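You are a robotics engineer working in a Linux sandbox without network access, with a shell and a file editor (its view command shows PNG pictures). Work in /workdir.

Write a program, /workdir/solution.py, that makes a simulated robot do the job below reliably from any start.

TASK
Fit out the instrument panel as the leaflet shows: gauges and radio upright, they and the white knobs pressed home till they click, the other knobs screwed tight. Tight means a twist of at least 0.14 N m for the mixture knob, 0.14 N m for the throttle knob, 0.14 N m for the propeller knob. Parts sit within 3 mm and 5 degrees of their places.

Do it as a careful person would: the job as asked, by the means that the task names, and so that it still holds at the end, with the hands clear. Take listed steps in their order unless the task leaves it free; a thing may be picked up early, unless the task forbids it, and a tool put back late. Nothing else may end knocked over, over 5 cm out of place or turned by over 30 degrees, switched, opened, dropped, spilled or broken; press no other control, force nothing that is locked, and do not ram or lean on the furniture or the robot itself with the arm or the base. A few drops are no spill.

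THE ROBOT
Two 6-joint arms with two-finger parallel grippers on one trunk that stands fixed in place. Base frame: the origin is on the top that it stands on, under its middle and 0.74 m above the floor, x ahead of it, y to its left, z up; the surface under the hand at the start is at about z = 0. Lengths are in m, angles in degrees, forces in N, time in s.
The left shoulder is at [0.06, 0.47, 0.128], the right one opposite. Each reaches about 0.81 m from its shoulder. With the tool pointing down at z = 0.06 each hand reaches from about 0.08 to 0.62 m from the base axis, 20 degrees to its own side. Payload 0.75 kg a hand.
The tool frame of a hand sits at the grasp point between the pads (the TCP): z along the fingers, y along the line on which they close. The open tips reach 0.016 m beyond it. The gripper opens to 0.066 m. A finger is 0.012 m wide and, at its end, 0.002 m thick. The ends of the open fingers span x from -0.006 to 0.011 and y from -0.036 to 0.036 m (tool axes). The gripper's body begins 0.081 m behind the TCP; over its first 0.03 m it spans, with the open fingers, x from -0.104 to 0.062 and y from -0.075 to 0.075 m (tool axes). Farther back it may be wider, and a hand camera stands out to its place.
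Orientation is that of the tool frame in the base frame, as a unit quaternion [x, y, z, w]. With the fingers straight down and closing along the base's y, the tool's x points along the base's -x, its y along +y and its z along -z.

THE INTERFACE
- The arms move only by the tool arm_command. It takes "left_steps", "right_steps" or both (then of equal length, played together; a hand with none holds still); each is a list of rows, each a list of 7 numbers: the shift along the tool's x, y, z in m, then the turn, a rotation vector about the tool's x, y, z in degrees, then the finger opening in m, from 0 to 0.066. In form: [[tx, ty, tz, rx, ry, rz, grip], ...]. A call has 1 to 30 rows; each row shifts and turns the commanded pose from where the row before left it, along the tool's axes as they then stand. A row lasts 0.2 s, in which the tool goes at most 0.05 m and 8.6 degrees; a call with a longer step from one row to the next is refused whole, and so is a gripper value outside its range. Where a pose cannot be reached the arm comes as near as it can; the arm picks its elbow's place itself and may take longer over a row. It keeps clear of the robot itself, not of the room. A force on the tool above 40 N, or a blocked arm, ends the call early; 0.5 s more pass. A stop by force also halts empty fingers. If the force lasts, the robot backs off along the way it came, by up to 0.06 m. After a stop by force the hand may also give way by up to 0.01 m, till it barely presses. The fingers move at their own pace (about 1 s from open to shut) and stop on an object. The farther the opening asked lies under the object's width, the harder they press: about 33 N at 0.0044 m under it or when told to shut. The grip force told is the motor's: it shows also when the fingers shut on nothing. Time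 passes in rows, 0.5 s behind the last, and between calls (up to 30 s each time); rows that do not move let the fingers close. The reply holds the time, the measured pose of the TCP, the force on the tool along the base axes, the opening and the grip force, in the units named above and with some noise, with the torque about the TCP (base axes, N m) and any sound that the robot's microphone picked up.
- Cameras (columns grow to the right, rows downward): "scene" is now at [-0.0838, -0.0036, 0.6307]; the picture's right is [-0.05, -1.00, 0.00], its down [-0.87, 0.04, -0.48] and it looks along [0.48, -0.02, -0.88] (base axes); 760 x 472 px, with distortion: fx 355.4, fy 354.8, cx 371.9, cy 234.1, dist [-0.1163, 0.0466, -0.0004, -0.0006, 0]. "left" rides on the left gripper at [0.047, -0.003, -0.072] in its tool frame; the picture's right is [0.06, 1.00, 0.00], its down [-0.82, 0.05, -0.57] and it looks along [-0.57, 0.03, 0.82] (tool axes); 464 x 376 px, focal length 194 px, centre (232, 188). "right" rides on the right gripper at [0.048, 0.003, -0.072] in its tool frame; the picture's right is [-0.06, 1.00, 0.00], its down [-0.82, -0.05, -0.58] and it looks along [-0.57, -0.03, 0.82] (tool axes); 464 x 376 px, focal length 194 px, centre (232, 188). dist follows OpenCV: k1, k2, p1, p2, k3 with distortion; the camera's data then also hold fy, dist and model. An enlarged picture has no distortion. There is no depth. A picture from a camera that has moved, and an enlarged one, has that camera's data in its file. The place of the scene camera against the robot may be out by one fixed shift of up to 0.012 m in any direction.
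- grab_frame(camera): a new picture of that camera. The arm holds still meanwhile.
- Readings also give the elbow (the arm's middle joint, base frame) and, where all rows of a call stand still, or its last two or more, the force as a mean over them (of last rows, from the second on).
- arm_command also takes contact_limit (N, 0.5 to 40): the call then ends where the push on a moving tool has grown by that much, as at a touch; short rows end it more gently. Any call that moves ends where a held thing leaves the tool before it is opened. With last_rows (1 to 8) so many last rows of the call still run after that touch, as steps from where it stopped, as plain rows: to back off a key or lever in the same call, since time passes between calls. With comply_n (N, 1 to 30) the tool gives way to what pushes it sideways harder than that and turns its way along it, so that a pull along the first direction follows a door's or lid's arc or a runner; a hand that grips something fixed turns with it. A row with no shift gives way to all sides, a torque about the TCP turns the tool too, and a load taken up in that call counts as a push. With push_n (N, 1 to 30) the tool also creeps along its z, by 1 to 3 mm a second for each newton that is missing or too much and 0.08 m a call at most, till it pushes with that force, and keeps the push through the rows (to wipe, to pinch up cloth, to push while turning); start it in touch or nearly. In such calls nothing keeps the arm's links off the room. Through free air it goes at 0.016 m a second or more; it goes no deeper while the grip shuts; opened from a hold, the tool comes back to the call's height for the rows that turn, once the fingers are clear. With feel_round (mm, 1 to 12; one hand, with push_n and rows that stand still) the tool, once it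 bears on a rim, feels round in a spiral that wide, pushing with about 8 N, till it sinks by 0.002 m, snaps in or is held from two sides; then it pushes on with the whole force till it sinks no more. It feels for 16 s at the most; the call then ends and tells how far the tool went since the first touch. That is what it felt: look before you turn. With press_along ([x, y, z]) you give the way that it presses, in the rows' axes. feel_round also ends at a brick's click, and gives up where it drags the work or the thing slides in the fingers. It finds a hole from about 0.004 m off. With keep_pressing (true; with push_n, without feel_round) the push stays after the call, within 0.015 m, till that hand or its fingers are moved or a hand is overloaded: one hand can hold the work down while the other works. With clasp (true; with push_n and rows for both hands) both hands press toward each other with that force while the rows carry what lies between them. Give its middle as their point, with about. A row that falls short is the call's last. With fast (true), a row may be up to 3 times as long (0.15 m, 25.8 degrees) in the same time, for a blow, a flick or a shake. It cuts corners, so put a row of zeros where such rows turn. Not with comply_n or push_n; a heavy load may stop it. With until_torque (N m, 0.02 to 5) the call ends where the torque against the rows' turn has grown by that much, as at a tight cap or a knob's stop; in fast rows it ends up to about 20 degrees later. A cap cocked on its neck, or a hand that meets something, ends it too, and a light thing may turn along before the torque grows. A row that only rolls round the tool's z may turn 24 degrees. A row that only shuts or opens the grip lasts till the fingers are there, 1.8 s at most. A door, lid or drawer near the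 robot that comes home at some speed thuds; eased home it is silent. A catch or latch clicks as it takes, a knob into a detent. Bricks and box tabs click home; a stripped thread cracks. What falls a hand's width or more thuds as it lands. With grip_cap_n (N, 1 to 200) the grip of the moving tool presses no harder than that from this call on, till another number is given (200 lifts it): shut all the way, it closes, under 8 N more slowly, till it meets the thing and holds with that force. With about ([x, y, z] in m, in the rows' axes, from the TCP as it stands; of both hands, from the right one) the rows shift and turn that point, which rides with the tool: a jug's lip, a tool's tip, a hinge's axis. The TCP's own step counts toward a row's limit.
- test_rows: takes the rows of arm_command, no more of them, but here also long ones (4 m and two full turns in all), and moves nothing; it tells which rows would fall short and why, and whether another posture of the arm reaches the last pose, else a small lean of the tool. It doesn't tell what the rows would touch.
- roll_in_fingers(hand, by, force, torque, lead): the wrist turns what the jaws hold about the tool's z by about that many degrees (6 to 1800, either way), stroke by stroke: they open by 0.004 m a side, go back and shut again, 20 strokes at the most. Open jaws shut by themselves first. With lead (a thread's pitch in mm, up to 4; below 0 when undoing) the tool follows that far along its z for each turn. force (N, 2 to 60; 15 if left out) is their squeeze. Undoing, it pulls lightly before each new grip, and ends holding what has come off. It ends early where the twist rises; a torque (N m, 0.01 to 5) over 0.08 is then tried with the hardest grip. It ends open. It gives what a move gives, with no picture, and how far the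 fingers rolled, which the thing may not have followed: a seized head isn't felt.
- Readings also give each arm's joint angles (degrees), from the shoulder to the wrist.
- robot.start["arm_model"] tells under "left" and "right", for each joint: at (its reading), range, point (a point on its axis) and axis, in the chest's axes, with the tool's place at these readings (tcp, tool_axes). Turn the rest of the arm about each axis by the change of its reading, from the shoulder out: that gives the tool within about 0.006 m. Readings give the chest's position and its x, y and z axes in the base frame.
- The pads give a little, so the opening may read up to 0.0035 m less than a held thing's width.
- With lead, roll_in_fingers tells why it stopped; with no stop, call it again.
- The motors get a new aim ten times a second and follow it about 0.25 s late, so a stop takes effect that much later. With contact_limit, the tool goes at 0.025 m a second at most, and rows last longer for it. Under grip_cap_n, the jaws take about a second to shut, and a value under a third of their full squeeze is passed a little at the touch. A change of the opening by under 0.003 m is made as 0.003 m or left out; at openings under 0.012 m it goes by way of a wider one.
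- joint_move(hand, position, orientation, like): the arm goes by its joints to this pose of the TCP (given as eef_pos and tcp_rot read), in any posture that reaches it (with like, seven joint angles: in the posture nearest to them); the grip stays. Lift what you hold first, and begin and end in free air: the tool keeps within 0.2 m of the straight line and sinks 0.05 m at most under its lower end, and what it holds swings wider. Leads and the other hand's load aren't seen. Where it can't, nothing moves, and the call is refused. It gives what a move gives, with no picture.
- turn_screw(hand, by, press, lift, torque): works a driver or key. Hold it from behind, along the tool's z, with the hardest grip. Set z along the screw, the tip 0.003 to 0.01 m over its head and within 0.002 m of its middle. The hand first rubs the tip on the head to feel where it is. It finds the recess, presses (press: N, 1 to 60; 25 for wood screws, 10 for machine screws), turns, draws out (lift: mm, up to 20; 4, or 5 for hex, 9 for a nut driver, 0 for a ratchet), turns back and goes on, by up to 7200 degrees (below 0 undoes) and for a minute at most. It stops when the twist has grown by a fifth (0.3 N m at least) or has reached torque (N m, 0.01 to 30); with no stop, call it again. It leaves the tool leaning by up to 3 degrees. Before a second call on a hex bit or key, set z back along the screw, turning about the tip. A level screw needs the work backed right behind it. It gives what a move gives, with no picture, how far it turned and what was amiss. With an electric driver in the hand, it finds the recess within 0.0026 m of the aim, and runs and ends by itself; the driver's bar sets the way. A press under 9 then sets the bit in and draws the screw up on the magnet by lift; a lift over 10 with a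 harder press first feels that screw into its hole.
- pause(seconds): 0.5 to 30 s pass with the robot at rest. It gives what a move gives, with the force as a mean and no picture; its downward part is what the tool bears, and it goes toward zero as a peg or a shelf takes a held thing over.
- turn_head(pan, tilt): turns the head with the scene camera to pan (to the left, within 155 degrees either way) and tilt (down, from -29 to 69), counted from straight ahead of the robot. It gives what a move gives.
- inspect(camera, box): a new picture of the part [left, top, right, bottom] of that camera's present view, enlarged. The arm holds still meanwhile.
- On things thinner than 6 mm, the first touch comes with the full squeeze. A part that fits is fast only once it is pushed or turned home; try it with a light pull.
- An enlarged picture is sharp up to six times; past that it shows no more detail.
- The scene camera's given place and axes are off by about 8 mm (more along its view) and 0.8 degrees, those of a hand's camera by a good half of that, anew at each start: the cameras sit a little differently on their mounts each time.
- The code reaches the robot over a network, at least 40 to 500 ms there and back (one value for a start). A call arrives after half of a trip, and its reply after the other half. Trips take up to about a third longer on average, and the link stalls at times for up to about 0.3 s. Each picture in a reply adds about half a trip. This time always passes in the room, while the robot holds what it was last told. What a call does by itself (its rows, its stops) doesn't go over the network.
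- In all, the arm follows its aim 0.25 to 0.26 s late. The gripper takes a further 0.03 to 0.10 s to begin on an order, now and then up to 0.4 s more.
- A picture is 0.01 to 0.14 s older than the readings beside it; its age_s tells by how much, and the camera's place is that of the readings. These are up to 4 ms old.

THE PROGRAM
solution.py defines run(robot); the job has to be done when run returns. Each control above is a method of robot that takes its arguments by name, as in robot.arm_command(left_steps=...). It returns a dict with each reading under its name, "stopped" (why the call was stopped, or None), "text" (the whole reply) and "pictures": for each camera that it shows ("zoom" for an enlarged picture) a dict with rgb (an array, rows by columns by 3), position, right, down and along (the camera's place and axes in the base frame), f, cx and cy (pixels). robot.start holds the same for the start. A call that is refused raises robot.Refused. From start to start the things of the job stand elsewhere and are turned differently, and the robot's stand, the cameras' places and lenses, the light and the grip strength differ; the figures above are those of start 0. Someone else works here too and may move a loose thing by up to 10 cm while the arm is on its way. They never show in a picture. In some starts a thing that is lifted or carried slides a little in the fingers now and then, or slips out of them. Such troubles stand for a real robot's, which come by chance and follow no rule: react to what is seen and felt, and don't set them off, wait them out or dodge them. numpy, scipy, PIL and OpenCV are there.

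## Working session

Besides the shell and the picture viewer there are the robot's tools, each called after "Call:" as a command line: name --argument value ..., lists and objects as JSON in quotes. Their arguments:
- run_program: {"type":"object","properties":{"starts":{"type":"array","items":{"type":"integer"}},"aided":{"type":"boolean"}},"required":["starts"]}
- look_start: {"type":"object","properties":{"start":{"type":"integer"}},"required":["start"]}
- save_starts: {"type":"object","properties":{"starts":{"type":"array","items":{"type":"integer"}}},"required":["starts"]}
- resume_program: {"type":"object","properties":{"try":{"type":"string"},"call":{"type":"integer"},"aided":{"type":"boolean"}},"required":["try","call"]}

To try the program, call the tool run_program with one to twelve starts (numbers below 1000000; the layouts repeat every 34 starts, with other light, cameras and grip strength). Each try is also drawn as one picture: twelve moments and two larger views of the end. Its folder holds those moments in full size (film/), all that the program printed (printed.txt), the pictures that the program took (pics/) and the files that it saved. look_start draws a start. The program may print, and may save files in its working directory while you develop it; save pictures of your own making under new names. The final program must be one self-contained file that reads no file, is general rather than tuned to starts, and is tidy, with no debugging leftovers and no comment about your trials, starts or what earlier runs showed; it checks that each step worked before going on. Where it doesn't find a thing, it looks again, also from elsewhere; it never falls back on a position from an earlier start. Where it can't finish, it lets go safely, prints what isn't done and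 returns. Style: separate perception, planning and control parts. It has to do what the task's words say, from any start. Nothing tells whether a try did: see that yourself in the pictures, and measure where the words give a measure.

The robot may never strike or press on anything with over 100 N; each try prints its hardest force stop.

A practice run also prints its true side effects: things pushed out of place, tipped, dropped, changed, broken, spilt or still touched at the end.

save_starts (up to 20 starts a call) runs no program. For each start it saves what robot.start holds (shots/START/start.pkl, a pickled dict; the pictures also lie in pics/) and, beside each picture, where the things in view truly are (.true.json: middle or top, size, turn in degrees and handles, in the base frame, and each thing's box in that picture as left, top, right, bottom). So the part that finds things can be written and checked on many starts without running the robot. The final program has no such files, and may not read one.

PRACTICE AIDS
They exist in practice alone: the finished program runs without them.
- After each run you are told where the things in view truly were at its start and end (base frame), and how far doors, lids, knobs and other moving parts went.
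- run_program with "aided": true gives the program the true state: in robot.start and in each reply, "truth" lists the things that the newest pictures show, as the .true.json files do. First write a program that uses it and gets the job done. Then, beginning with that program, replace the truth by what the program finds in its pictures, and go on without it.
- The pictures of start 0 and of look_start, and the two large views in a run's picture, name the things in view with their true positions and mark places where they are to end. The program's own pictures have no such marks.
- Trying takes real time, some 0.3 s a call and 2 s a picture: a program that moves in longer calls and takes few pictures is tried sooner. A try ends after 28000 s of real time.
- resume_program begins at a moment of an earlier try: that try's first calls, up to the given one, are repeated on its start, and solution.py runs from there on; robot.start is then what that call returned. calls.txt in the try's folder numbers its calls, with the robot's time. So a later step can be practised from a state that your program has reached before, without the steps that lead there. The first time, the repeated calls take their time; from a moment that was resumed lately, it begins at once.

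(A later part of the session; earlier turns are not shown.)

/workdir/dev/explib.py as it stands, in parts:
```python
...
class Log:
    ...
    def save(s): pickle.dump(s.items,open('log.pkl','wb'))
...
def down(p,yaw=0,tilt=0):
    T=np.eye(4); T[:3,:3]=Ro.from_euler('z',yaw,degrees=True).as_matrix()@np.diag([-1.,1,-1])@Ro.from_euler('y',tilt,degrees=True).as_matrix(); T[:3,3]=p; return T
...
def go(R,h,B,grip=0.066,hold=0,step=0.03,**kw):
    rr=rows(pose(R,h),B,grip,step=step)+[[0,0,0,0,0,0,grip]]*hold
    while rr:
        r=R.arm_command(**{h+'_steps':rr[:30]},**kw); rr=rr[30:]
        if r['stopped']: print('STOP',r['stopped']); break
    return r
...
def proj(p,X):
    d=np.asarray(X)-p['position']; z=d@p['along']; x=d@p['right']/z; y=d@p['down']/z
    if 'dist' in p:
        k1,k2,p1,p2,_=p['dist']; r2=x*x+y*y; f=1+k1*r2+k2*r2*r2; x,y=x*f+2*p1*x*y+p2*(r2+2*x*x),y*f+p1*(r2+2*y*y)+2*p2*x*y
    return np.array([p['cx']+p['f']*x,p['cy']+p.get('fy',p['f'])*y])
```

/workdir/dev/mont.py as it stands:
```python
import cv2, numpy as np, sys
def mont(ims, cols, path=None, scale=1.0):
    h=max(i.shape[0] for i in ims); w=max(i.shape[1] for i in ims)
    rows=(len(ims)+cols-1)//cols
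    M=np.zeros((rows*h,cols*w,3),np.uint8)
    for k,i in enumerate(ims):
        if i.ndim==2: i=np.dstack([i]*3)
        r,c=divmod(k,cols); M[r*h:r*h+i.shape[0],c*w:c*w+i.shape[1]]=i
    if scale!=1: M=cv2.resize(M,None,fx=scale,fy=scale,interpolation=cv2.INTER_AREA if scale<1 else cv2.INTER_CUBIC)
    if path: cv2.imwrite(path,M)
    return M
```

Call:
run_program --starts '[0]' --aided true

```text
start 0: the program ran to its end; ended at 160 s after 149 calls; force stops 0; side effects: none; picture: runs/005_start0/film.png
truly, at the start (base frame, m): airspeed gauge middle [0.383, 0.33, 0.017], turned 105.0 degrees; horizon gauge middle [0.166, 0.201, 0.023], turned 134.0 degrees; altitude gauge middle [0.496, 0.338, 0.02], turned -138.0 degrees; turn gauge middle [0.454, -0.014, 0.018], turned 75.0 degrees; heading gauge middle [0.114, 0.301, 0.021], turned 45.0 degrees; climb gauge middle [0.399, 0.232, 0.015], turned 34.0 degrees; radio module middle [0.331, -0.331, 0.016], turned 145.0 degrees; radio knob middle [0.108, -0.123, 0.007], turned -165.0 degrees; radio knob middle [0.439, -0.18, 0.007], turned -163.0 degrees; mixture knob middle [0.083, 0.027, 0.01], turned 112.0 degrees; throttle knob middle [0.272, -0.465, 0.01], turned 157.0 degrees; propeller knob middle [0.183, -0.279, 0.01], turned -37.0 degrees; leaflet middle [0.625, -0.008, 0.133], turned -83.0 degrees
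truly, at the end (base frame, m): airspeed gauge middle [0.383, 0.33, 0.017], turned 105.0 degrees; horizon gauge middle [0.166, 0.201, 0.023], turned 134.0 degrees; altitude gauge middle [0.496, 0.338, 0.02], turned -138.0 degrees; turn gauge middle [0.454, -0.014, 0.018], turned 75.0 degrees; heading gauge middle [0.114, 0.301, 0.021], turned 45.0 degrees; climb gauge middle [0.399, 0.232, 0.015], turned 34.0 degrees; radio module middle [0.331, -0.331, 0.016], turned 145.0 degrees; radio knob middle [0.108, -0.123, 0.007], turned -165.0 degrees; radio knob middle [0.439, -0.18, 0.007], turned -163.0 degrees; mixture knob middle [0.083, 0.027, 0.01], turned 112.0 degrees; throttle knob middle [0.272, -0.465, 0.01], turned 157.0 degrees; propeller knob middle [0.183, -0.279, 0.01], turned -37.0 degrees; magnifying glass middle [0.69, 0.48, 0.009], turned -78.0 degrees; leaflet middle [0.625, -0.008, 0.133], turned -83.0 degrees
7.9, -7.0]
corr [ 0.7  -0.8   0.1   0.    0.11  0.11] [-0.5, -2.0, 3.9]
corr [ 0.5  -0.3  -2.    0.11  0.11 -0.34] [3.6, -9.4, 6.3]
step 0 1 [[0.5, -0.2, -2.2], [0.4, -0.2, -2.3], [0.0, -0.3, -2.5], [-1.8, -0.5, -3.5], [-2.3, 0.2, -5.5], [-3.1, 0.2, -6.0]]
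step 0 -1 [[-3.4, 0.2, -6.2], [-3.5, 0.2, -6.2], [-3.5, 0.2, -6.2], [-3.4, 0.1, -6.0], [-2.7, 0.4, -5.8], [-1.9, 0.4, -5.5]]
step 0 1 [[-1.0, -0.1, -4.2], [-1.0, -0.1, -4.1], [-1.0, -0.2, -4.1], [-1.1, -0.1, -4.1], [-2.0, -0.6, -4.3], [-2.8, -0.8, -4.7]]
step 1 1 [[-3.4, 0.2, -5.9], [-4.2, 1.4, -8.1], [-4.5, 1.8, -8.6], [-4.8, 2.7, -10.6], [-5.3, 3.5, -12.0], [-5.6, 3.8, -12.9]]
step 1 -1 [[-5.7, 4.0, -12.9], [-5.7, 4.0, -12.8], [-5.6, 3.9, -12.5], [-5.3, 3.4, -11.3], [-5.2, 3.1, -10.5], [-5.2, 1.7, -8.2]]
step 1 1 [[-5.2, 1.5, -7.9], [-5.2, 1.5, -7.8], [-5.3, 1.5, -7.8], [-5.5, 2.4, -9.0], [-6.0, 3.2, -10.3], [-6.2, 3.7, -10.8]]
step 2 1 [[-6.3, 4.3, -12.3], [-6.1, 4.0, -12.3], [-6.1, 4.0, -13.3], [-6.1, 4.2, -14.2], [-6.0, 4.1, -14.2], [-5.8, 3.9, -14.4]]
step 2 -1 [[-5.9, 4.1, -14.6], [-5.9, 4.3, -14.6], [-5.9, 4.4, -14.4], [-6.0, 4.7, -14.2], [-6.2, 4.9, -14.0], [-6.4, 5.7, -13.6]]
step 2 1 [[-6.3, 5.6, -13.2], [-6.0, 5.7, -12.8], [-5.8, 5.3, -12.7], [-5.8, 5.0, -12.8], [-5.7, 4.8, -13.1], [-5.5, 4.6, -13.7]]
[0.28, 0.05, 0.11] 0 [-0.1   0.6  -3.   -0.23 -0.11  0.11] [62.3, 25.0, 0.0, 78.1, 0.1, 76.8, 62.4]
[0.28, 0.05, 0.11] -90 [ 0.8   1.2   0.3   0.32  0.   -0.16] [62.3, 25.1, 0.0, 77.3, -0.2, 77.9, -27.9]
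[0.28, 0.05, 0.11] -170 [ 0.8  -1.3   0.5  -0.23 -0.02 -0.24] [62.3, 25.2, 0.0, 77.1, 0.0, 77.4, -108.1]
[0.28, 0.05, 0.11] -90 [-1.1   0.1  -1.4   0.24  0.08  0.16] [62.5, 25.2, 0.0, 77.4, -0.1, 77.6, -27.3]
[0.28, 0.05, 0.11] 0 [ 0.2   0.6  -1.2   0.11  0.34  0.23] [62.2, 25.3, 0.0, 77.3, 0.2, 77.7, 62.3]
[0.28, 0.05, 0.11] 80 [ 0.2  -1.   -0.8  -0.09 -0.07  0.1 ] [62.4, 25.2, 0.0, 77.3, 0.0, 77.2, 142.5]
[0.28, 0.05, 0.2] 0 [-1.5  -0.1  -1.1   0.34  0.23 -0.34] [62.5, 23.8, 0.0, 62.4, 0.1, 94.2, 62.1]
[0.3, -0.02, 0.13] 0 [ 1.   -1.8   4.2  -0.8  -0.46 -0.11] [63.9, 42.2, 0.0, 43.3, 0.1, 93.7, 63.8]
[0.22, 0.0, 0.13] 0 [-0.8   0.2   0.1  -0.11 -0.23  0.34] [71.3, 29.0, 0.0, 67.2, -0.1, 83.8, 71.6]
horizon gauge [-0.6   0.3  -0.8   0.17 -0.38 -0.19]
heading gauge [ 0.5   1.2  -0.8   0.39 -0.49 -0.13]
climb gauge [-0.3  -0.3  -0.7  -0.02 -0.27 -0.36]
airspeed gauge [ 0.4  -0.6   2.7  -0.14 -0.74  0.08]
altitude gauge [ 0.   -0.4  -0.6   0.02 -0.38  0.36]
0.0502 0.1
0.03 0.0
0.0149 0.0
0.0 25.6
```

```bash
cd /workdir; head -9 runs/005_start0/printed.txt; ls runs/005_start0/pics/*.png | xargs -n1 basename | tr '\n' ' '; python3 -c "
import sys,glob; sys.path.insert(0,'dev')
from mont import *
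fs=sorted(glob.glob('runs/005_start0/pics/*zoom.png'))
mont([cv2.imread(f)[60:420,200:560] for f in fs[:12]],4,'tmp/a.png',1.0)
mont([cv2.imread(f) for f in fs[18:]],3,'tmp/b.png',1.0)
import pickle
L=pickle.load(open('runs/005_start0/log.pkl','rb'))
from collections import defaultdict
D=defaultdict(list)
for n,k,d in L[1:]: D[n+k.get('camera','')].append(d['real'])
print({n:(len(v),np.mean(v)) for n,v in D.items()})
"
```

```text
e [-1.8   8.2  -1.1   0.69 -0.57  0.11]
hold [-1.6   7.3  -1.    0.57 -0.69  0.11] [-9.1, 17.4, -6.8]
hold [-1.5   7.1  -0.9   0.57 -0.69  0.11] [-7.6, 15.7, -5.9]
hold [-1.5   6.9  -0.8   0.57 -0.69  0.11] [-6.8, 15.0, -5.0]
corr [-0.3  -0.1  -0.4   0.34 -0.23  0.11] [-8.9, 18.8, -6.9]
corr [-1.   -1.1   0.    0.11  0.23  0.11] [-10.4, 17.9, -7.0]
corr [ 0.7  -0.8   0.1   0.    0.11  0.11] [-0.5, -2.0, 3.9]
corr [ 0.5  -0.3  -2.    0.11  0.11 -0.34] [3.6, -9.4, 6.3]
step 0 1 [[0.5, -0.2, -2.2], [0.4, -0.2, -2.3], [0.0, -0.3, -2.5], [-1.8, -0.5, -3.5], [-2.3, 0.2, -5.5], [-3.1, 0.2, -6.0]]
000_left.png 000_right.png 000_scene.png 002_scene.png 003_zoom.png 004_zoom.png 005_zoom.png 006_zoom.png 007_zoom.png 008_zoom.png 009_zoom.png 010_zoom.png 011_zoom.png 012_zoom.png 013_zoom.png 014_zoom.png 015_zoom.png 017_zoom.png 018_zoom.png 019_zoom.png 020_zoom.png 021_zoom.png 095_left.png 099_left.png 103_left.png 107_left.png 110_left.png 114_left.png 118_left.png 122_left.png 125_left.png 129_left.png 134_left.png 135_zoom.png 141_left.png 142_zoom.png 148_left.png 149_zoom.png 155_left.png 156_zoom.png 162_left.png 163_zoom.png 166_left.png 168_left.png 170_left.png 173_left.png 174_zoom.png {'arm_command': (105, np.float64(0.8022484961010161)), 'grab_framescene': (1, np.float64(0.6253974437713623)), 'inspectscene': (18, np.float64(0.5451785458458794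)), 'grab_frameleft': (19, np.float64(0.5251238973517167)), 'inspectleft': (6, np.float64(0.45080769062042236))}
```

View /workdir/tmp/a.png

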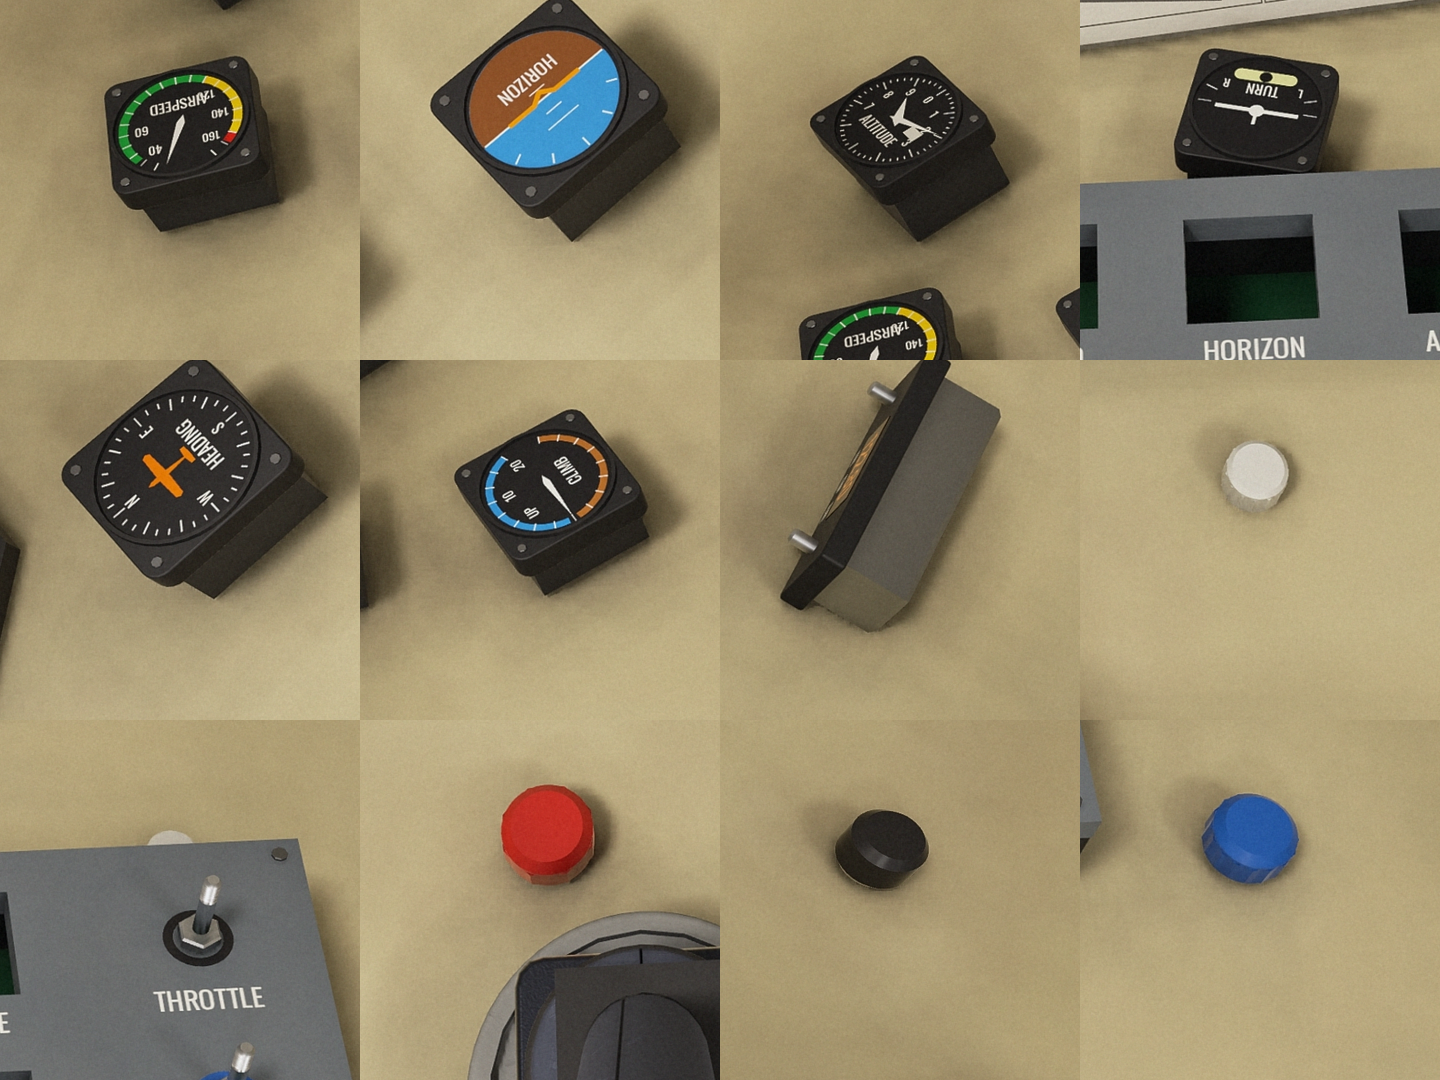

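View /workdir/tmp/b.png

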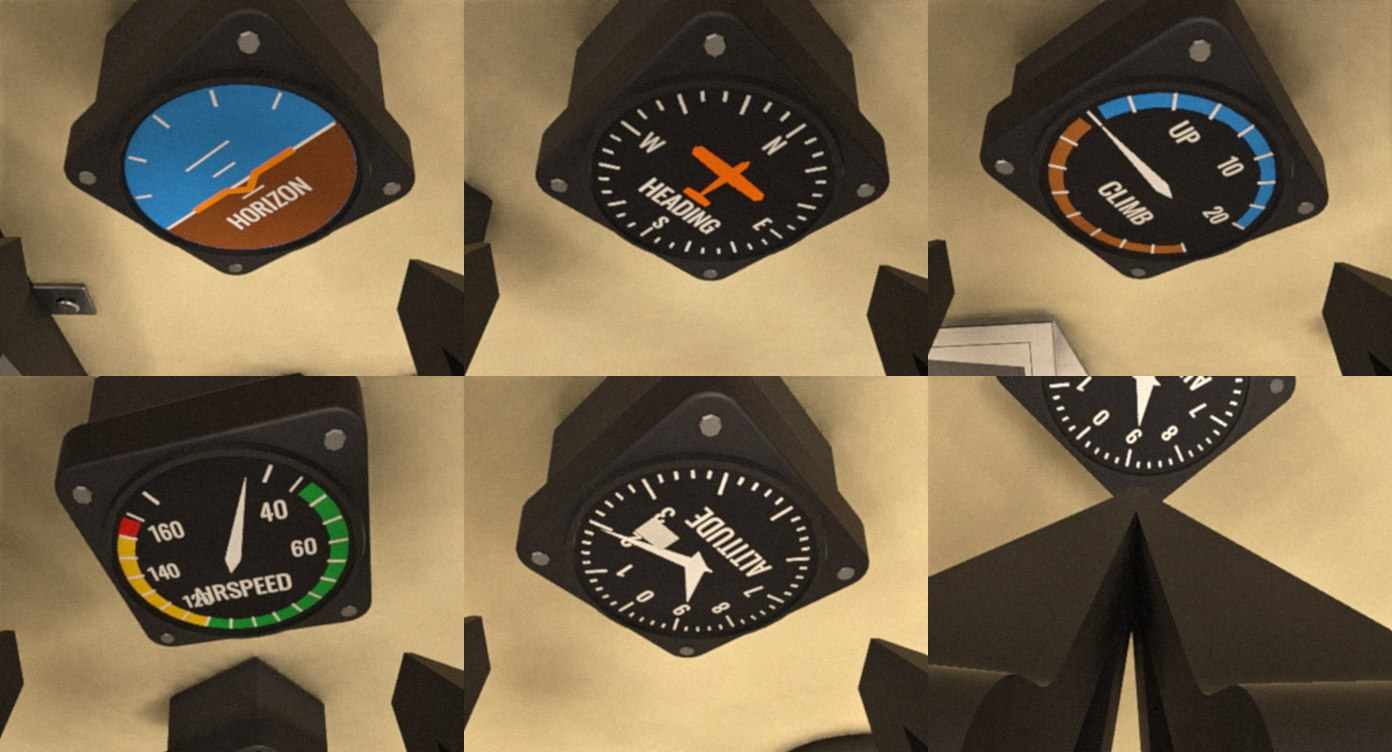

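```bash
cd /workdir; cat > dev/kin0.py <<'E'
import numpy as np, pickle
from scipy.spatial.transform import Rotation as Ro
np.set_printoptions(precision=4,suppress=True,linewidth=180)
IDX=[0,1,3,4,5,6]
class Kin:
    def __init__(s,start,h):
        m=start['arm_model'][h]; off=np.array(start['chest position'])
        s.q0=np.radians(np.array(m['at'])[IDX]); s.p=np.array(m['point'])[IDX]+off; s.a=np.array(m['axis'])[IDX]; s.a/=np.linalg.norm(s.a,axis=1)[:,None]
        s.T0=np.eye(4); s.T0[:3,:3]=Ro.from_matrix(np.array(m['tool_axes']).T).as_matrix(); s.T0[:3,3]=np.array(m['tcp'])+off
    def fk(s,q):
        T=np.eye(4); P=[];A=[]
        for i in range(6):
            P.append(T[:3,:3]@s.p[i]+T[:3,3]); A.append(T[:3,:3]@s.a[i])
            E=np.eye(4); E[:3,:3]=Ro.from_rotvec(s.a[i]*(q[i]-s.q0[i])).as_matrix(); E[:3,3]=s.p[i]-E[:3,:3]@s.p[i]; T=T@E
        T=T@s.T0; P=np.array(P);A=np.array(A)
        J=np.r_[np.cross(A,T[:3,3]-P).T,A.T]
        return T,J,P,A
    def ik(s,B,q):
        q=q.copy()
        for i in range(30):
            T,J,_,_=s.fk(q); e=np.r_[B[:3,3]-T[:3,3],Ro.from_matrix(B[:3,:3]@T[:3,:3].T).as_rotvec()]
            if np.linalg.norm(e)<1e-7: break
            q+=np.linalg.solve(J.T@J+1e-8*np.eye(6),J.T@e)
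        return q
def pose(d,h):
    T=np.eye(4); T[:3,:3]=Ro.from_quat(d[h+'_tcp_rot']).as_matrix(); T[:3,3]=d[h+'_eef_pos']; return T
E
cat > dev/fit1.py <<'E'
import sys; sys.path.insert(0,'dev')
from kin0 import *
L=pickle.load(open('runs/005_start0/log.pkl','rb'))
st=L[0][2]; h='left'; K=Kin(st,h)
for hh in ('left','right'):
    T,J,P,A=Kin(st,hh).fk(np.zeros(6)); print(T);print(P);print(A)
C=pose(st,h); out=[]
for n,k,d in L[1:]:
    if n!='arm_command': continue
    for r in k.get(h+'_steps',[]):
        E=np.eye(4); E[:3,3]=r[:3]; E[:3,:3]=Ro.from_rotvec(np.radians(r[3:6])).as_matrix(); C=C@E
    qr=np.radians(np.array(d[h+'_joint angles'])[IDX])
    q=K.ik(pose(d,h),qr); qc=K.ik(C,q); T,J,_,_=K.fk(q)
    tau=J.T@np.r_[d[h+'_wrist_force'],d[h+'_wrist_torque']]
    out.append(np.r_[np.degrees(q),np.degrees(qc-q),tau,np.degrees(q-qr)])
out=np.array(out); np.save('tmp/o.npy',out)
import PIL
for i,o in enumerate(out):
    if i<46 or i>63: print(i,o[:6].round(2),o[6:12].round(2),o[12:18].round(2))
print(out[:,18:].std(0),out[:,18:].mean(0))
for j in range(6):
    A=np.c_[out[:,6+j],np.ones(len(out))]; c=np.linalg.lstsq(A,out[:,12+j],rcond=None)[0]; print(j,c,(A@c-out[:,12+j]).std())
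E
python3 dev/fit1.py; python3 -c "import matplotlib; print(matplotlib.__version__)"
```

```text
[[ 1.      0.0007 -0.0008  0.1195]
 [-0.0007  1.      0.      0.47  ]
 [ 0.0008 -0.      1.      0.9278]
 [ 0.      0.      0.      1.    ]]
[[0.0601 0.47   0.08  ]
 [0.0601 0.47   0.128 ]
 [0.1197 0.47   0.428 ]
 [0.1196 0.47   0.628 ]
 [0.1196 0.4699 0.728 ]
 [0.1196 0.47   0.8328]]
[[ 0.      0.     -1.    ]
 [ 0.      1.      0.    ]
 [ 0.      1.     -0.    ]
 [-0.0001 -0.     -1.    ]
 [-0.      1.     -0.0001]
 [-0.0001  0.     -1.    ]]
[[ 1.     -0.0007 -0.0008  0.1195]
 [ 0.0007  1.      0.     -0.47  ]
 [ 0.0008 -0.      1.      0.9279]
 [ 0.      0.      0.      1.    ]]
[[ 0.0601 -0.47    0.08  ]
 [ 0.0601 -0.47    0.128 ]
 [ 0.1196 -0.47    0.428 ]
 [ 0.1197 -0.47    0.628 ]
 [ 0.1196 -0.4699  0.7281]
 [ 0.1196 -0.47    0.8329]]
[[ 0.      0.      1.    ]
 [-0.0001  1.      0.    ]
 [-0.0001  1.      0.    ]
 [ 0.      0.      1.    ]
 [-0.0001  1.      0.    ]
 [ 0.0001 -0.      1.    ]]
0 [  4.18 -17.37 104.54   0.28  93.55   3.92] [-0.08 -0.85  0.43 -0.71  0.13 -0.01] [ 0.27 -0.17 -4.19  0.31 -2.95  0.03]
1 [62.43 22.13 72.61 -0.79 85.62 62.57] [ 0.18  0.87 -0.94  0.2   0.17  0.16] [-0.05  2.58  6.3   0.14  3.51  0.01]
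2 [62.48 22.21 72.48 -0.84 85.52 62.62] [ 0.13  0.8  -0.8   0.25  0.27  0.1 ] [-0.    2.15  6.02  0.12  3.5  -0.03]
3 [62.49 22.25 72.39 -0.84 85.57 62.62] [ 0.13  0.75 -0.71  0.25  0.22  0.1 ] [-0.27  1.83  5.28  0.02  3.09 -0.01]
4 [62.5  22.29 72.31 -0.84 85.61 62.63] [ 0.11  0.72 -0.64  0.25  0.18  0.09] [-0.46  1.48  4.83 -0.04  2.94 -0.  ]
5 [62.54 23.75 69.93 -0.32 86.54 62.63] [-0.08  0.58 -0.5   0.61 -0.01 -0.23] [-0.42  2.2   6.2  -0.24  3.74  0.03]
6 [62.46 23.87 69.66  0.19 86.69 62.52] [-0.18  0.31 -0.07  0.46 -0.38 -0.44] [ 0.47  2.21  6.15  0.03  3.68 -0.01]
7 [62.28 23.87 69.65  0.14 86.56 62.34] [-0.11  0.04  0.37  0.36 -0.61 -0.48] [ 0.62 -1.35 -1.05  0.21  0.14  0.03]
8 [62.3  23.86 70.06  0.09 86.25 61.9 ] [-0.05 -0.21  0.39  0.32 -0.53 -0.08] [ 0.55 -2.26 -3.65  0.16 -1.56  0.01]
9 [62.29 23.84 70.13  0.09 86.2  61.9 ] [ 0.06 -0.3   0.49  0.32 -0.55  0.04] [ 0.21 -1.95 -3.41 -0.   -1.53  0.03]
10 [62.26 23.87 70.1   0.19 86.26 61.86] [ 0.2  -0.43  0.68  0.21 -0.66  0.18] [-0.18 -0.96 -1.53 -0.18 -0.73 -0.02]
11 [62.31 23.85 70.16  0.19 86.21 61.91] [ 0.26 -0.51  0.77  0.21 -0.67  0.24] [-0.54 -2.19 -3.73 -0.32 -1.78 -0.03]
12 [62.55 23.88 70.31  0.08 86.23 62.16] [ 0.11 -0.64  0.78  0.32 -0.75  0.09] [-0.55 -1.78 -4.12 -0.34 -2.22 -0.06]
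13 [62.55 23.85 70.75  0.13 85.98 62.04] [ 0.23 -0.71  0.5   0.27 -0.56  0.32] [-0.53 -2.05 -4.55 -0.3  -2.38 -0.07]
14 [62.64 23.78 70.96  0.13 85.85 62.12] [ 0.25 -0.74  0.45  0.27 -0.48  0.34] [-0.35 -1.69 -4.49 -0.25 -2.53 -0.07]
15 [62.69 23.83 70.92  0.08 85.94 62.07] [ 0.09 -0.69  0.33  0.32 -0.52  0.29] [-0.03 -0.61 -2.11 -0.13 -1.17 -0.05]
16 [62.7  23.82 70.94  0.08 85.93 62.08] [-0.03 -0.58  0.16  0.32 -0.45  0.17] [ 0.07 -1.03 -2.24 -0.08 -1.08 -0.03]
17 [62.68 23.74 71.06  0.13 85.79 62.05] [-0.12 -0.4  -0.12  0.27 -0.25  0.09] [0.18 0.92 1.15 0.02 0.43 0.02]
18 [62.67 23.77 70.98  0.13 85.84 62.05] [-0.22 -0.32 -0.2   0.27 -0.24 -0.01] [0.58 1.86 2.85 0.18 1.23 0.03]
19 [62.58 23.77 70.93  0.13 85.88 62.07] [-0.23 -0.23 -0.31  0.27 -0.23 -0.14] [-0.    1.93  3.7  -0.03  1.98  0.04]
20 [62.5  23.85 70.75  0.13 85.99 61.98] [-0.25 -0.2  -0.29  0.27 -0.27 -0.16] [-0.09  2.38  4.68 -0.08  2.43  0.03]
21 [62.42 23.82 70.55  0.14 85.96 62.03] [-0.08 -0.28  0.07  0.27 -0.3  -0.1 ] [0.11 1.23 2.39 0.02 1.12 0.02]
22 [62.42 23.82 70.53  0.14 85.98 62.03] [ 0.03 -0.38  0.25  0.27 -0.38  0.01] [ 0.09  0.58  0.94 -0.02  0.34 -0.01]
23 [62.43 23.84 70.5   0.14 85.99 62.03] [ 0.13 -0.5   0.44  0.27 -0.45  0.11] [-0.28 -1.07 -2.18 -0.16 -1.14 -0.03]
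24 [62.44 23.81 70.55  0.14 85.97 62.04] [ 0.23 -0.57  0.55  0.27 -0.49  0.21] [-0.27 -0.3  -0.98 -0.17 -0.73 -0.02]
25 [62.58 23.89 70.45  0.08 86.09 62.19] [ 0.19 -0.75  0.81  0.32 -0.66  0.17] [ 0.24 -1.3  -2.85  0.03 -1.63 -0.05]
26 [62.68 23.86 70.58  0.08 85.99 62.29] [ 0.21 -0.82  0.83  0.32 -0.62  0.18] [-0.21 -1.   -3.14 -0.17 -2.   -0.06]
27 [62.67 23.74 70.99  0.13 85.85 62.16] [ 0.16 -0.9   0.72  0.27 -0.59  0.25] [-0.31 -1.78 -4.8  -0.16 -2.83  0.  ]
28 [62.67 23.79 71.35  0.18 85.86 62.15] [ 0.1  -1.13  0.66  0.23 -0.71  0.2 ] [-0.14 -1.55 -4.98 -0.12 -2.99 -0.01]
29 [62.7  23.77 71.48  0.12 85.85 62.19] [ 0.02 -1.3   0.83  0.28 -0.81  0.11] [-0.11 -1.21 -5.28 -0.09 -3.47 -0.03]
30 [62.68 23.8  71.82  0.12 85.74 62.17] [-0.03 -1.52  0.79  0.28 -0.81  0.07] [ 0.04 -1.47 -5.79 -0.04 -3.68  0.02]
31 [62.67 23.74 72.18  0.17 85.59 62.16] [-0.07 -1.65  0.72  0.24 -0.76  0.02] [ 0.27 -1.35 -6.21  0.09 -4.08  0.01]
32 [62.69 23.68 72.45  0.17 85.38 62.29] [-0.14 -1.77  0.74  0.23 -0.66 -0.16] [ 0.66 -0.96 -6.15  0.3  -4.24  0.04]
33 [62.69 23.63 72.53  0.17 85.35 62.29] [-0.09 -1.53  0.37  0.23 -0.52 -0.1 ] [ 0.15 -0.53 -4.51  0.04 -3.14  0.07]
34 [62.69 23.63 72.51  0.17 85.37 62.29] [-0.03 -1.34  0.09  0.23 -0.44 -0.05] [ 0.32  0.98 -1.49  0.08 -1.63 -0.02]
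35 [62.66 23.57 72.54  0.22 85.29 62.14] [ 0.05 -1.1  -0.23  0.18 -0.25  0.16] [0.27 2.55 1.82 0.07 0.09 0.  ]
36 [62.7  23.63 72.22  0.12 85.5  62.19] [ 0.07 -0.97 -0.21  0.28 -0.36  0.17] [-0.26  3.32  3.82 -0.17  1.1  -0.04]
37 [62.68 23.6  72.1   0.17 85.54 62.17] [ 0.15 -0.75 -0.39  0.23 -0.29  0.24] [-0.4   3.13  3.93 -0.25  1.28 -0.03]
38 [62.78 23.52 71.8   0.13 85.53 62.27] [ 0.11 -0.48 -0.39  0.27 -0.16  0.2 ] [-0.66  2.64  4.43 -0.39  1.97 -0.07]
39 [62.79 23.55 71.69  0.13 85.6  62.28] [ 0.04 -0.7   0.02  0.27 -0.35  0.13] [-0.41  1.05  1.08 -0.19  0.31 -0.02]
40 [62.79 23.55 71.67  0.13 85.62 62.28] [-0.02 -0.89  0.34  0.27 -0.47  0.07] [ 0.1  -0.11 -1.66  0.06 -1.27 -0.03]
41 [62.8  23.54 71.69  0.13 85.62 62.29] [-0.09 -1.07  0.62  0.27 -0.58  0.01] [-0.28 -1.22 -4.18 -0.14 -2.62 -0.03]
42 [62.77 23.56 71.88  0.13 85.65 62.26] [-0.12 -1.28  0.72  0.28 -0.72 -0.02] [ 0.14 -1.09 -5.01  0.04 -3.23 -0.01]
43 [62.76 23.5  72.23  0.17 85.52 62.25] [-0.16 -1.41  0.67  0.23 -0.7  -0.07] [ 0.42 -1.29 -5.48  0.17 -3.51  0.03]
44 [62.78 23.48 72.37  0.12 85.51 62.27] [-0.24 -1.57  0.83  0.28 -0.79 -0.15] [ 0.37 -1.3  -5.58  0.14 -3.63  0.  ]
45 [62.71 23.42 72.74  0.22 85.24 62.19] [-0.17 -1.5   0.62  0.18 -0.71 -0.07] [ 0.5  -1.38 -6.08  0.21 -3.94  0.05]
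64 [62.33 24.92 78.21  0.05 76.62 62.39] [-0.14  0.6  -0.1   0.2   0.13 -0.18] [0.4  0.41 2.86 0.16 1.74 0.05]
65 [ 62.27  25.1   77.94  -0.11  77.51 -27.35] [-0.04  0.61 -0.71  0.28  0.21 -0.51] [ 0.49 -0.08  1.28  0.16  1.22  0.01]
66 [ 62.28  25.15  77.2   -0.18  77.97 -27.89] [ 0.04  0.56 -0.57  0.44 -0.16 -0.29] [ 0.08  1.53  4.99 -0.04  3.17 -0.01]
67 [  62.32   25.14   77.17    0.09   77.36 -107.3 ] [ 0.1   0.51 -0.38  0.31  0.01 -0.65] [ 0.01 -0.6   0.49 -0.12  0.89  0.01]
68 [  62.33   25.22   77.04    0.04   77.5  -107.97] [ 0.15  0.37 -0.06  0.22  0.04 -0.33] [-0.49 -0.48  0.17 -0.01  0.28  0.09]
69 [ 62.51  25.16  77.49  -0.1   77.54 -28.16] [ 0.    0.32 -0.21  0.29  0.1   0.15] [ 0.23 -1.85 -3.47  0.03 -1.54 -0.05]
70 [ 62.49  25.22  77.42  -0.06  77.65 -27.37] [-0.13  0.2  -0.29  0.33  0.05 -0.15] [ 0.34 -0.49 -0.36  0.02 -0.08 -0.04]
71 [62.22 25.22 77.45 -0.02 77.71 62.07] [-0.    0.07 -0.37  0.39 -0.1   0.08] [-0.06  0.61  1.47  0.08  0.87 -0.  ]
72 [62.19 25.23 77.37  0.3  77.68 62.31] [ 0.16 -0.08 -0.36  0.13 -0.22  0.07] [-0.09  2.66  5.23 -0.14  2.5  -0.03]
73 [ 62.27  25.26  77.22   0.    77.37 142.25] [ 0.25 -0.28 -0.18  0.16 -0.09  0.13] [-0.52 -1.1  -3.44 -0.1  -1.91  0.02]
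74 [ 62.41  25.22  77.31   0.    77.32 142.46] [ 0.2  -0.43 -0.09  0.18  0.08 -0.01] [-0.31 -1.16 -4.28 -0.01 -2.54 -0.01]
75 [62.49 24.64 62.72 -0.13 94.24 62.9 ] [ 0.03 -1.42 -0.45  0.35 -0.16 -0.58] [-0.11  3.93  2.89  0.03  0.05  0.02]
76 [62.5  23.81 62.33  0.08 94.29 62.12] [-0.13 -1.61 -0.34  0.33 -0.48 -0.4 ] [0.4  3.43 2.35 0.06 0.35 0.04]
77 [63.63 40.26 43.41  0.08 93.93 63.82] [ 0.26  0.88 -0.9   0.23 -0.01 -0.24] [-0.49  4.12  7.62 -0.2   5.79 -0.03]
78 [63.91 42.1  43.46 -0.02 93.54 63.75] [ 0.26  1.23 -0.76  0.28  0.42 -0.13] [-0.54 -3.08 -2.2  -0.18 -0.38  0.03]
79 [71.1  31.96 65.99  0.09 84.75 70.82] [ 0.29 -1.81  0.45  0.34 -0.47  0.07] [-0.23 -1.22 -6.46 -0.17 -4.71 -0.03]
80 [71.35 28.88 67.25 -0.14 83.7  71.67] [ 0.13 -1.58  0.09  0.51 -0.16 -0.44] [ 0.14 -1.31 -6.73 -0.03 -4.79 -0.01]
81 [ 68.81 -10.62 119.99  -0.01  69.52  68.54] [-0.53 -0.68  0.18  0.7   0.01 -1.06] [ 0.57 -0.53 -4.56  0.21 -2.26 -0.04]
82 [ 90.52  -8.41 132.21 -34.89  60.22 110.24] [ 0.13  0.9   0.24  0.05 -0.52 -0.53] [-0.24 -1.74 -2.48 -0.76  0.17  0.06]
83 [ 91.21  -6.35 132.3  -35.59  60.17 110.73] [-0.23  0.73  0.08  0.46 -0.61 -0.95] [-0.37 -1.06 -0.58 -0.49  0.48  0.01]
84 [ 69.24  -8.89 120.86  -0.76  69.36  68.9 ] [-0.81  0.18 -0.9   1.05  0.37 -1.22] [ 0.16  2.    3.2   0.02  0.41 -0.01]
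85 [ 71.02 -32.06 137.71   0.62  73.46  71.04] [-0.16 -0.14  0.14  0.45  0.53 -0.54] [-0.24 -0.61 -3.98 -0.36 -2.67 -0.05]
86 [108.92 -25.3  148.58 -29.93  69.39 123.48] [-0.26  0.61  0.5   0.12 -0.52 -0.99] [ 0.11 -1.1  -2.15 -0.62 -0.51  0.  ]
87 [108.64 -23.9  149.12 -30.88  68.83 123.34] [-0.56  0.35  0.32  0.37 -0.76 -1.25] [ 0.26 -0.72 -1.61 -0.07  0.28  0.04]
88 [ 72.96 -31.88 139.53  -0.8   73.42  72.58] [-1.15  0.36 -0.85  1.08  0.35 -1.51] [0.33 1.11 2.97 0.32 0.26 0.02]
89 [34.81 12.24 92.54  0.88 75.24 34.89] [ 0.09  1.38 -1.29  0.1   0.46 -0.31] [0.38 1.39 5.29 0.04 2.8  0.02]
90 [ 45.51   7.47 119.51 -34.83  38.2   70.9 ] [ 0.43 -0.74  0.24 -0.6  -0.62  0.01] [ 0.47  0.18 -4.45 -0.52 -2.22  0.06]
91 [ 46.18   5.57 121.04 -36.68  37.15  72.3 ] [ 0.33 -0.72 -0.06 -0.05 -0.17 -0.3 ] [ 0.44  0.69 -3.65 -0.5  -1.95 -0.01]
92 [35.2  11.05 93.24  0.26 74.48 34.52] [ 0.23  1.07 -1.17 -0.17  0.57  0.15] [ 0.51  1.25  5.22  0.11  2.86 -0.02]
93 [ 23.56   3.16 106.36   0.39  71.62  23.62] [ 0.28 -0.6  -0.21 -0.64  0.14  0.13] [ 0.33 -0.11 -4.48  0.37 -2.57  0.06]
94 [ 32.73  -7.83 135.73 -32.82  30.59  58.29] [ 0.66 -0.19  0.18 -1.41 -0.41  1.2 ] [ 0.45 -0.18 -4.32 -0.37 -1.85  0.07]
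95 [ 33.58  -7.85 136.13 -34.37  29.87  60.49] [ 0.37  0.26  0.04 -0.4  -0.34  0.02] [ 0.04 -1.08 -3.66 -0.4  -1.07  0.07]
96 [ 23.62   0.56 108.23   0.27  70.65  22.8 ] [ 0.34  1.23 -1.08 -0.45  0.44  0.42] [ 0.45  1.13  4.86  0.1   2.41 -0.01]
97 [16.83 20.74 80.6   0.45 78.93 17.04] [ 0.37  1.1  -1.43 -0.93  0.63  0.14] [0.06 1.93 5.78 0.13 3.22 0.03]
98 [ 21.41   9.9  114.   -20.82  31.41  36.72] [ 0.72 -0.95  0.28 -1.88 -0.52  1.6 ] [-0.04  0.2  -4.63 -0.28 -2.32  0.09]
99 [ 22.27   8.07 115.49 -22.86  30.06  39.78] [ 0.5  -0.97  0.05 -0.85 -0.16  0.16] [-0.09  1.   -3.69 -0.2  -1.94  0.12]
100 [17.12 18.31 82.21 -0.24 77.93 16.55] [ 0.37  1.25 -1.6  -0.26  0.81  0.11] [0.47 1.75 5.72 0.16 3.27 0.05]
101 [17.05 18.59 81.83  0.09 78.28 16.42] [ 0.44  0.96 -1.23 -0.58  0.45  0.24] [0.24 0.3  2.   0.01 1.59 0.01]
102 [17.06 18.63 81.76  0.09 78.31 16.54] [ 0.43  0.92 -1.16 -0.58  0.43  0.12] [0.64 0.15 2.19 0.17 1.78 0.01]
103 [17.   18.66 81.7   0.09 78.34 16.36] [ 0.49  0.89 -1.1  -0.58  0.39  0.29] [-0.38  0.44  3.49 -0.05  2.41  0.  ]
104 [17.01 18.66 81.66  0.09 78.38 16.49] [ 0.48  0.89 -1.06 -0.58  0.36  0.17] [0.5  0.31 2.51 0.14 1.93 0.02]
[0.0428 0.0512 0.0685 0.0606 0.0723 0.0672] [ 0.011  -0.0344  0.0297 -0.005  -0.0179  0.0212]
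0 [-0.3039  0.0807] 0.33476085675619693
1 [0.3559 0.2265] 1.5892626886758123
2 [-5.2779 -0.7801] 2.330403384964096
3 [ 0.0565 -0.0424] 0.2057795280437293
4 [3.6562 0.3357] 1.8338516901093436
5 [-0.0018  0.008 ] 0.03733920054430003Traceback (most recent call last):
  File "<string>", line 1, in <module>
    import matplotlib; print(matplotlib.__version__)
    ^^^^^^^^^^^^^^^^^
ModuleNotFoundError: No module named 'matplotlib'
```

```bash
cd /workdir; cat >> dev/explib.py <<'E'
def Rz(a): return Ro.from_euler('z',a,degrees=True).as_matrix()
def Ry(a): return Ro.from_euler('y',a,degrees=True).as_matrix()
def ik(h,T):
    s=-1 if h=='left' else 1; S=np.array([0.06,-s*0.47,0.128]); w=T[:3,3]-0.2*T[:3,2]-S
    q1=math.degrees(math.atan2(w[1],w[0])); r=math.hypot(w[0],w[1]); d=np.linalg.norm(w); a=0.3059;b=0.3
    if d>a+b-0.003: return None
    off=math.degrees(math.atan2(0.0595,0.3))
    q2=math.degrees(math.atan2(r,w[2])-math.acos((a*a+d*d-b*b)/(2*a*d)))-off
    q3=180-math.degrees(math.acos((a*a+b*b-d*d)/(2*a*b)))+off
    e=Ro.from_matrix((Rz(q1)@Ry(q2+q3)).T@T[:3,:3]).as_euler('ZYZ',degrees=True)
    return np.array([s*q1,q2,q3,s*e[0],e[1],s*e[2]])
CAM=np.array([0.047,0,-0.072])
def view(target,dist,yaw,tilt):
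    T=down([0,0,0],yaw,tilt); al=T[:3,:3]@np.array([-0.57,0,0.82]); T[:3,3]=np.array(target)-dist*al-T[:3,:3]@CAM; return T
def zoom(R,cam,p,X,w):
    u,v=proj(p,X); H,W=p['rgb'].shape[:2]; hh=w*H/W
    u=min(max(u,w),W-w); v=min(max(v,hh),H-hh)
    return R.inspect(camera=cam,box=[int(u-w),int(v-hh),int(u+w),int(v+hh)])
def vis(R,h,B,z=0.17,grip=0.066):
    A=pose(R,h)
    if np.linalg.norm(A[:2,3]-B[:2,3])>0.05 or Ro.from_matrix(A[:3,:3].T@B[:3,:3]).magnitude()>0.8:
        A[2,3]=max(A[2,3],z); go(R,h,A,grip); C=B.copy(); C[2,3]=max(C[2,3],z); go(R,h,C,grip)
    go(R,h,B,grip); go(R,h,B,grip,hold=2)
E
cat > dev/exp3.py <<'E'
def run(robot):
    R=Log(robot)
    try: main(R)
    finally: R.save()
def main(R):
    truth={t['name']:t for t in R.start['truth']}
    go(R,'right',down([0.3,-0.55,0.3]))
    sc=R.grab_frame(camera='scene')['pictures']['scene']
    for t in R.start['truth']:
        if t['name'] in('leaflet','magnifying glass'): continue
        zoom(R,'scene',sc,t['centre'],63)
    for b in ([335,95,545,225],[335,100,461,178],[415,95,541,173],[335,150,461,228],[415,150,541,228]):
        R.inspect(camera='scene',box=b)
    for h,n,yaw in (('left','altitude gauge',0),('left','heading gauge',0),('left','climb gauge',0),('left','airspeed gauge',30),('left','horizon gauge',60),('right','turn gauge',-10)):
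        if h=='right': vis(R,'left',down([0.3,0.47,0.25]))
        t=truth[n]; c=np.array(t['centre']); c[2]=t['size'][2]
        B=view(c,0.15,yaw,35); print(n,ik(h,B)); vis(R,h,B)
        p=R.grab_frame(camera=h)['pictures'][h]; zoom(R,h,p,c,75)
    h='right'
    t=truth['radio module']; c=np.array(t['centre'])
    for yaw,tilt in ((18,35),(18,0),(18,-20),(108,0),(108,-20),(-72,0),(-150,-20)):
        B=view(c,0.17,yaw,tilt); q=ik(h,B); print('radio',q)
        if q is None: continue
        vis(R,h,B); p=R.grab_frame(camera=h)['pictures'][h]; zoom(R,h,p,c,95)
    vis(R,h,down([0.3,-0.4,0.17],0))
    for p,yaw,tilt in (([0.3,-0.17,0.12],0,0),([0.3,-0.17,0.12],90,0),([0.3,-0.17,0.12],170,0),([0.3,-0.17,0.12],-80,0),([0.3,-0.17,0.2],-45,20),([0.3,-0.17,0.12],45,-25),([0.33,-0.1,0.12],0,0),([0.28,-0.3,0.13],0,0),([0.28,-0.3,0.13],90,0),([0.36,-0.3,0.13],0,0),([0.2,-0.3,0.13],0,0),([0.2,-0.1,0.13],0,0),([0.2,-0.1,0.13],0,-30),([0.3,-0.17,0.12],0,0)):
        B=down(p,yaw,tilt); print(ik(h,B)); vis(R,h,B,0.13); R.grab_frame(camera=h)
E
cat dev/explib.py dev/exp3.py > solution.py
```

```text
(no output)
```

Call:
run_program --starts '[1]' --aided true

```text
start 1: the program ran to its end; ended at 192 s after 167 calls; force stops 0; side effects: none; picture: runs/006_start1/film.png
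truly, at the start (base frame, m): airspeed gauge middle [0.215, 0.129, 0.017], turned -74.0 degrees; horizon gauge middle [0.374, 0.128, 0.023], turned 128.0 degrees; altitude gauge middle [0.212, 0.302, 0.02], turned -24.0 degrees; turn gauge middle [0.103, -0.135, 0.018], turned -65.0 degrees; heading gauge middle [0.114, 0.256, 0.021], turned -24.0 degrees; climb gauge middle [0.257, 0.217, 0.015], turned 107.0 degrees; radio module middle [0.357, -0.518, 0.016], turned 108.0 degrees; radio knob middle [0.441, -0.186, 0.007], turned 78.0 degrees; radio knob middle [0.478, -0.267, 0.007], turned 164.0 degrees; mixture knob middle [0.395, -0.423, 0.01], turned 152.0 degrees; throttle knob middle [0.281, -0.578, 0.01], turned 162.0 degrees; propeller knob middle [0.154, -0.362, 0.01], turned -18.0 degrees; magnifying glass middle [0.69, 0.38, 0.009], turned -78.0 degrees; leaflet middle [0.626, -0.233, 0.133], turned -95.0 degrees
truly, at the end (base frame, m): airspeed gauge middle [0.215, 0.129, 0.017], turned -74.0 degrees; horizon gauge middle [0.374, 0.128, 0.023], turned 128.0 degrees; altitude gauge middle [0.212, 0.302, 0.02], turned -24.0 degrees; turn gauge middle [0.103, -0.135, 0.018], turned -65.0 degrees; heading gauge middle [0.114, 0.256, 0.021], turned -24.0 degrees; climb gauge middle [0.257, 0.217, 0.015], turned 107.0 degrees; radio module middle [0.357, -0.518, 0.016], turned 108.0 degrees; radio knob middle [0.478, -0.267, 0.007], turned 164.0 degrees; mixture knob middle [0.395, -0.423, 0.01], turned 152.0 degrees; throttle knob middle [0.281, -0.578, 0.01], turned 162.0 degrees; propeller knob middle [0.154, -0.362, 0.01], turned -18.0 degrees; leaflet middle [0.626, -0.233, 0.133], turned -95.0 degrees
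altitude gauge [ 32.4289   0.1471 122.3578  17.923   88.172   26.9027]
heading gauge [ 52.1274  -7.5405 130.5834  27.2616  81.287   42.0231]
climb gauge [ 39.2705  15.292  103.4036  21.2886  89.7816  33.7277]
airspeed gauge [ 48.4536  11.8714 107.8435  36.1818  72.1618  63.3676]
horizon gauge [33.4561 21.564  90.4585 37.4897 70.1711 79.6322]
turn gauge [ 64.0214   6.7318 114.4487  35.1696  73.2007  59.2216]
radio [ -1.8765  15.5136 101.7754 -11.3073  95.9586 -17.6857]
radio [-14.2596 -11.6015 131.7103  -0.      59.8912 -32.2596]
radio [-28.7491 -20.9803 147.6746  22.1016  41.4599 -61.8949]
radio [ -16.9902    0.7469  117.9067    0.       61.3464 -124.9902]
radio [ -27.8587   13.4876  107.776    14.3568   73.8664 -141.7053]
radio [ -0.1103  -7.1652 127.1068   0.      60.0584  71.8897]
radio [  2.908   18.8672  99.4883  -9.1083  79.7269 155.9642]
[ 51.3402   7.922  100.9405  -0.      71.1374  51.3402]
[ 51.3402   7.922  100.9405   0.      71.1374 -38.6598]
[  51.3402    7.922   100.9405    0.       71.1374 -118.6598]
[ 51.3402   7.922  100.9405   0.      71.1374 131.3402]
[41.108   4.8477 91.6626 20.0248 85.2115 84.1164]
[ 53.1212  -5.4969 121.4126  -5.3938  39.4294  11.5403]
[53.8807 21.4818 81.1135  0.     77.4048 53.8807]
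[ 37.6942 -11.8571 122.1165   0.      69.7407  37.6942]
[ 37.6942 -11.8571 122.1165   0.      69.7407 -52.3058]
[ 29.5388   0.3189 108.691   -0.      70.9901  29.5388]
[ 50.5275 -23.2149 132.1237  -0.      71.0912  50.5275]
[69.2744  9.3949 96.9282  0.     73.6769 69.2744]
[ 83.8298   6.9286 105.7111 -32.5563  67.4827  96.6239]
[ 51.3402   7.922  100.9405  -0.      71.1374  51.3402]
```

```bash
cd /workdir; ls runs/006_start1/pics/*.png | xargs -n1 basename | tr '\n' ' '; python3 -c "
import sys,glob; sys.path.insert(0,'dev')
from mont import *
fs=sorted(glob.glob('runs/006_start1/pics/*zoom.png'))
mont([cv2.imread(f) for f in fs[17:]],4,'tmp/b.png',1.0)
"
```

```text
000_left.png 000_right.png 000_scene.png 002_scene.png 003_zoom.png 004_zoom.png 005_zoom.png 006_zoom.png 007_zoom.png 008_zoom.png 009_zoom.png 010_zoom.png 011_zoom.png 012_zoom.png 013_zoom.png 014_zoom.png 016_zoom.png 017_zoom.png 018_zoom.png 019_zoom.png 020_zoom.png 026_left.png 027_zoom.png 033_left.png 034_zoom.png 041_left.png 042_zoom.png 048_left.png 049_zoom.png 055_left.png 056_zoom.png 068_right.png 069_zoom.png 075_right.png 076_zoom.png 080_right.png 081_zoom.png 085_right.png 086_zoom.png 092_right.png 093_zoom.png 097_right.png 098_zoom.png 104_right.png 105_zoom.png 111_right.png 112_zoom.png 123_right.png 129_right.png 135_right.png 141_right.png 146_right.png 152_right.png 157_right.png 163_right.png 169_right.png 175_right.png 180_right.png 186_right.png 189_right.png 195_right.png 
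```

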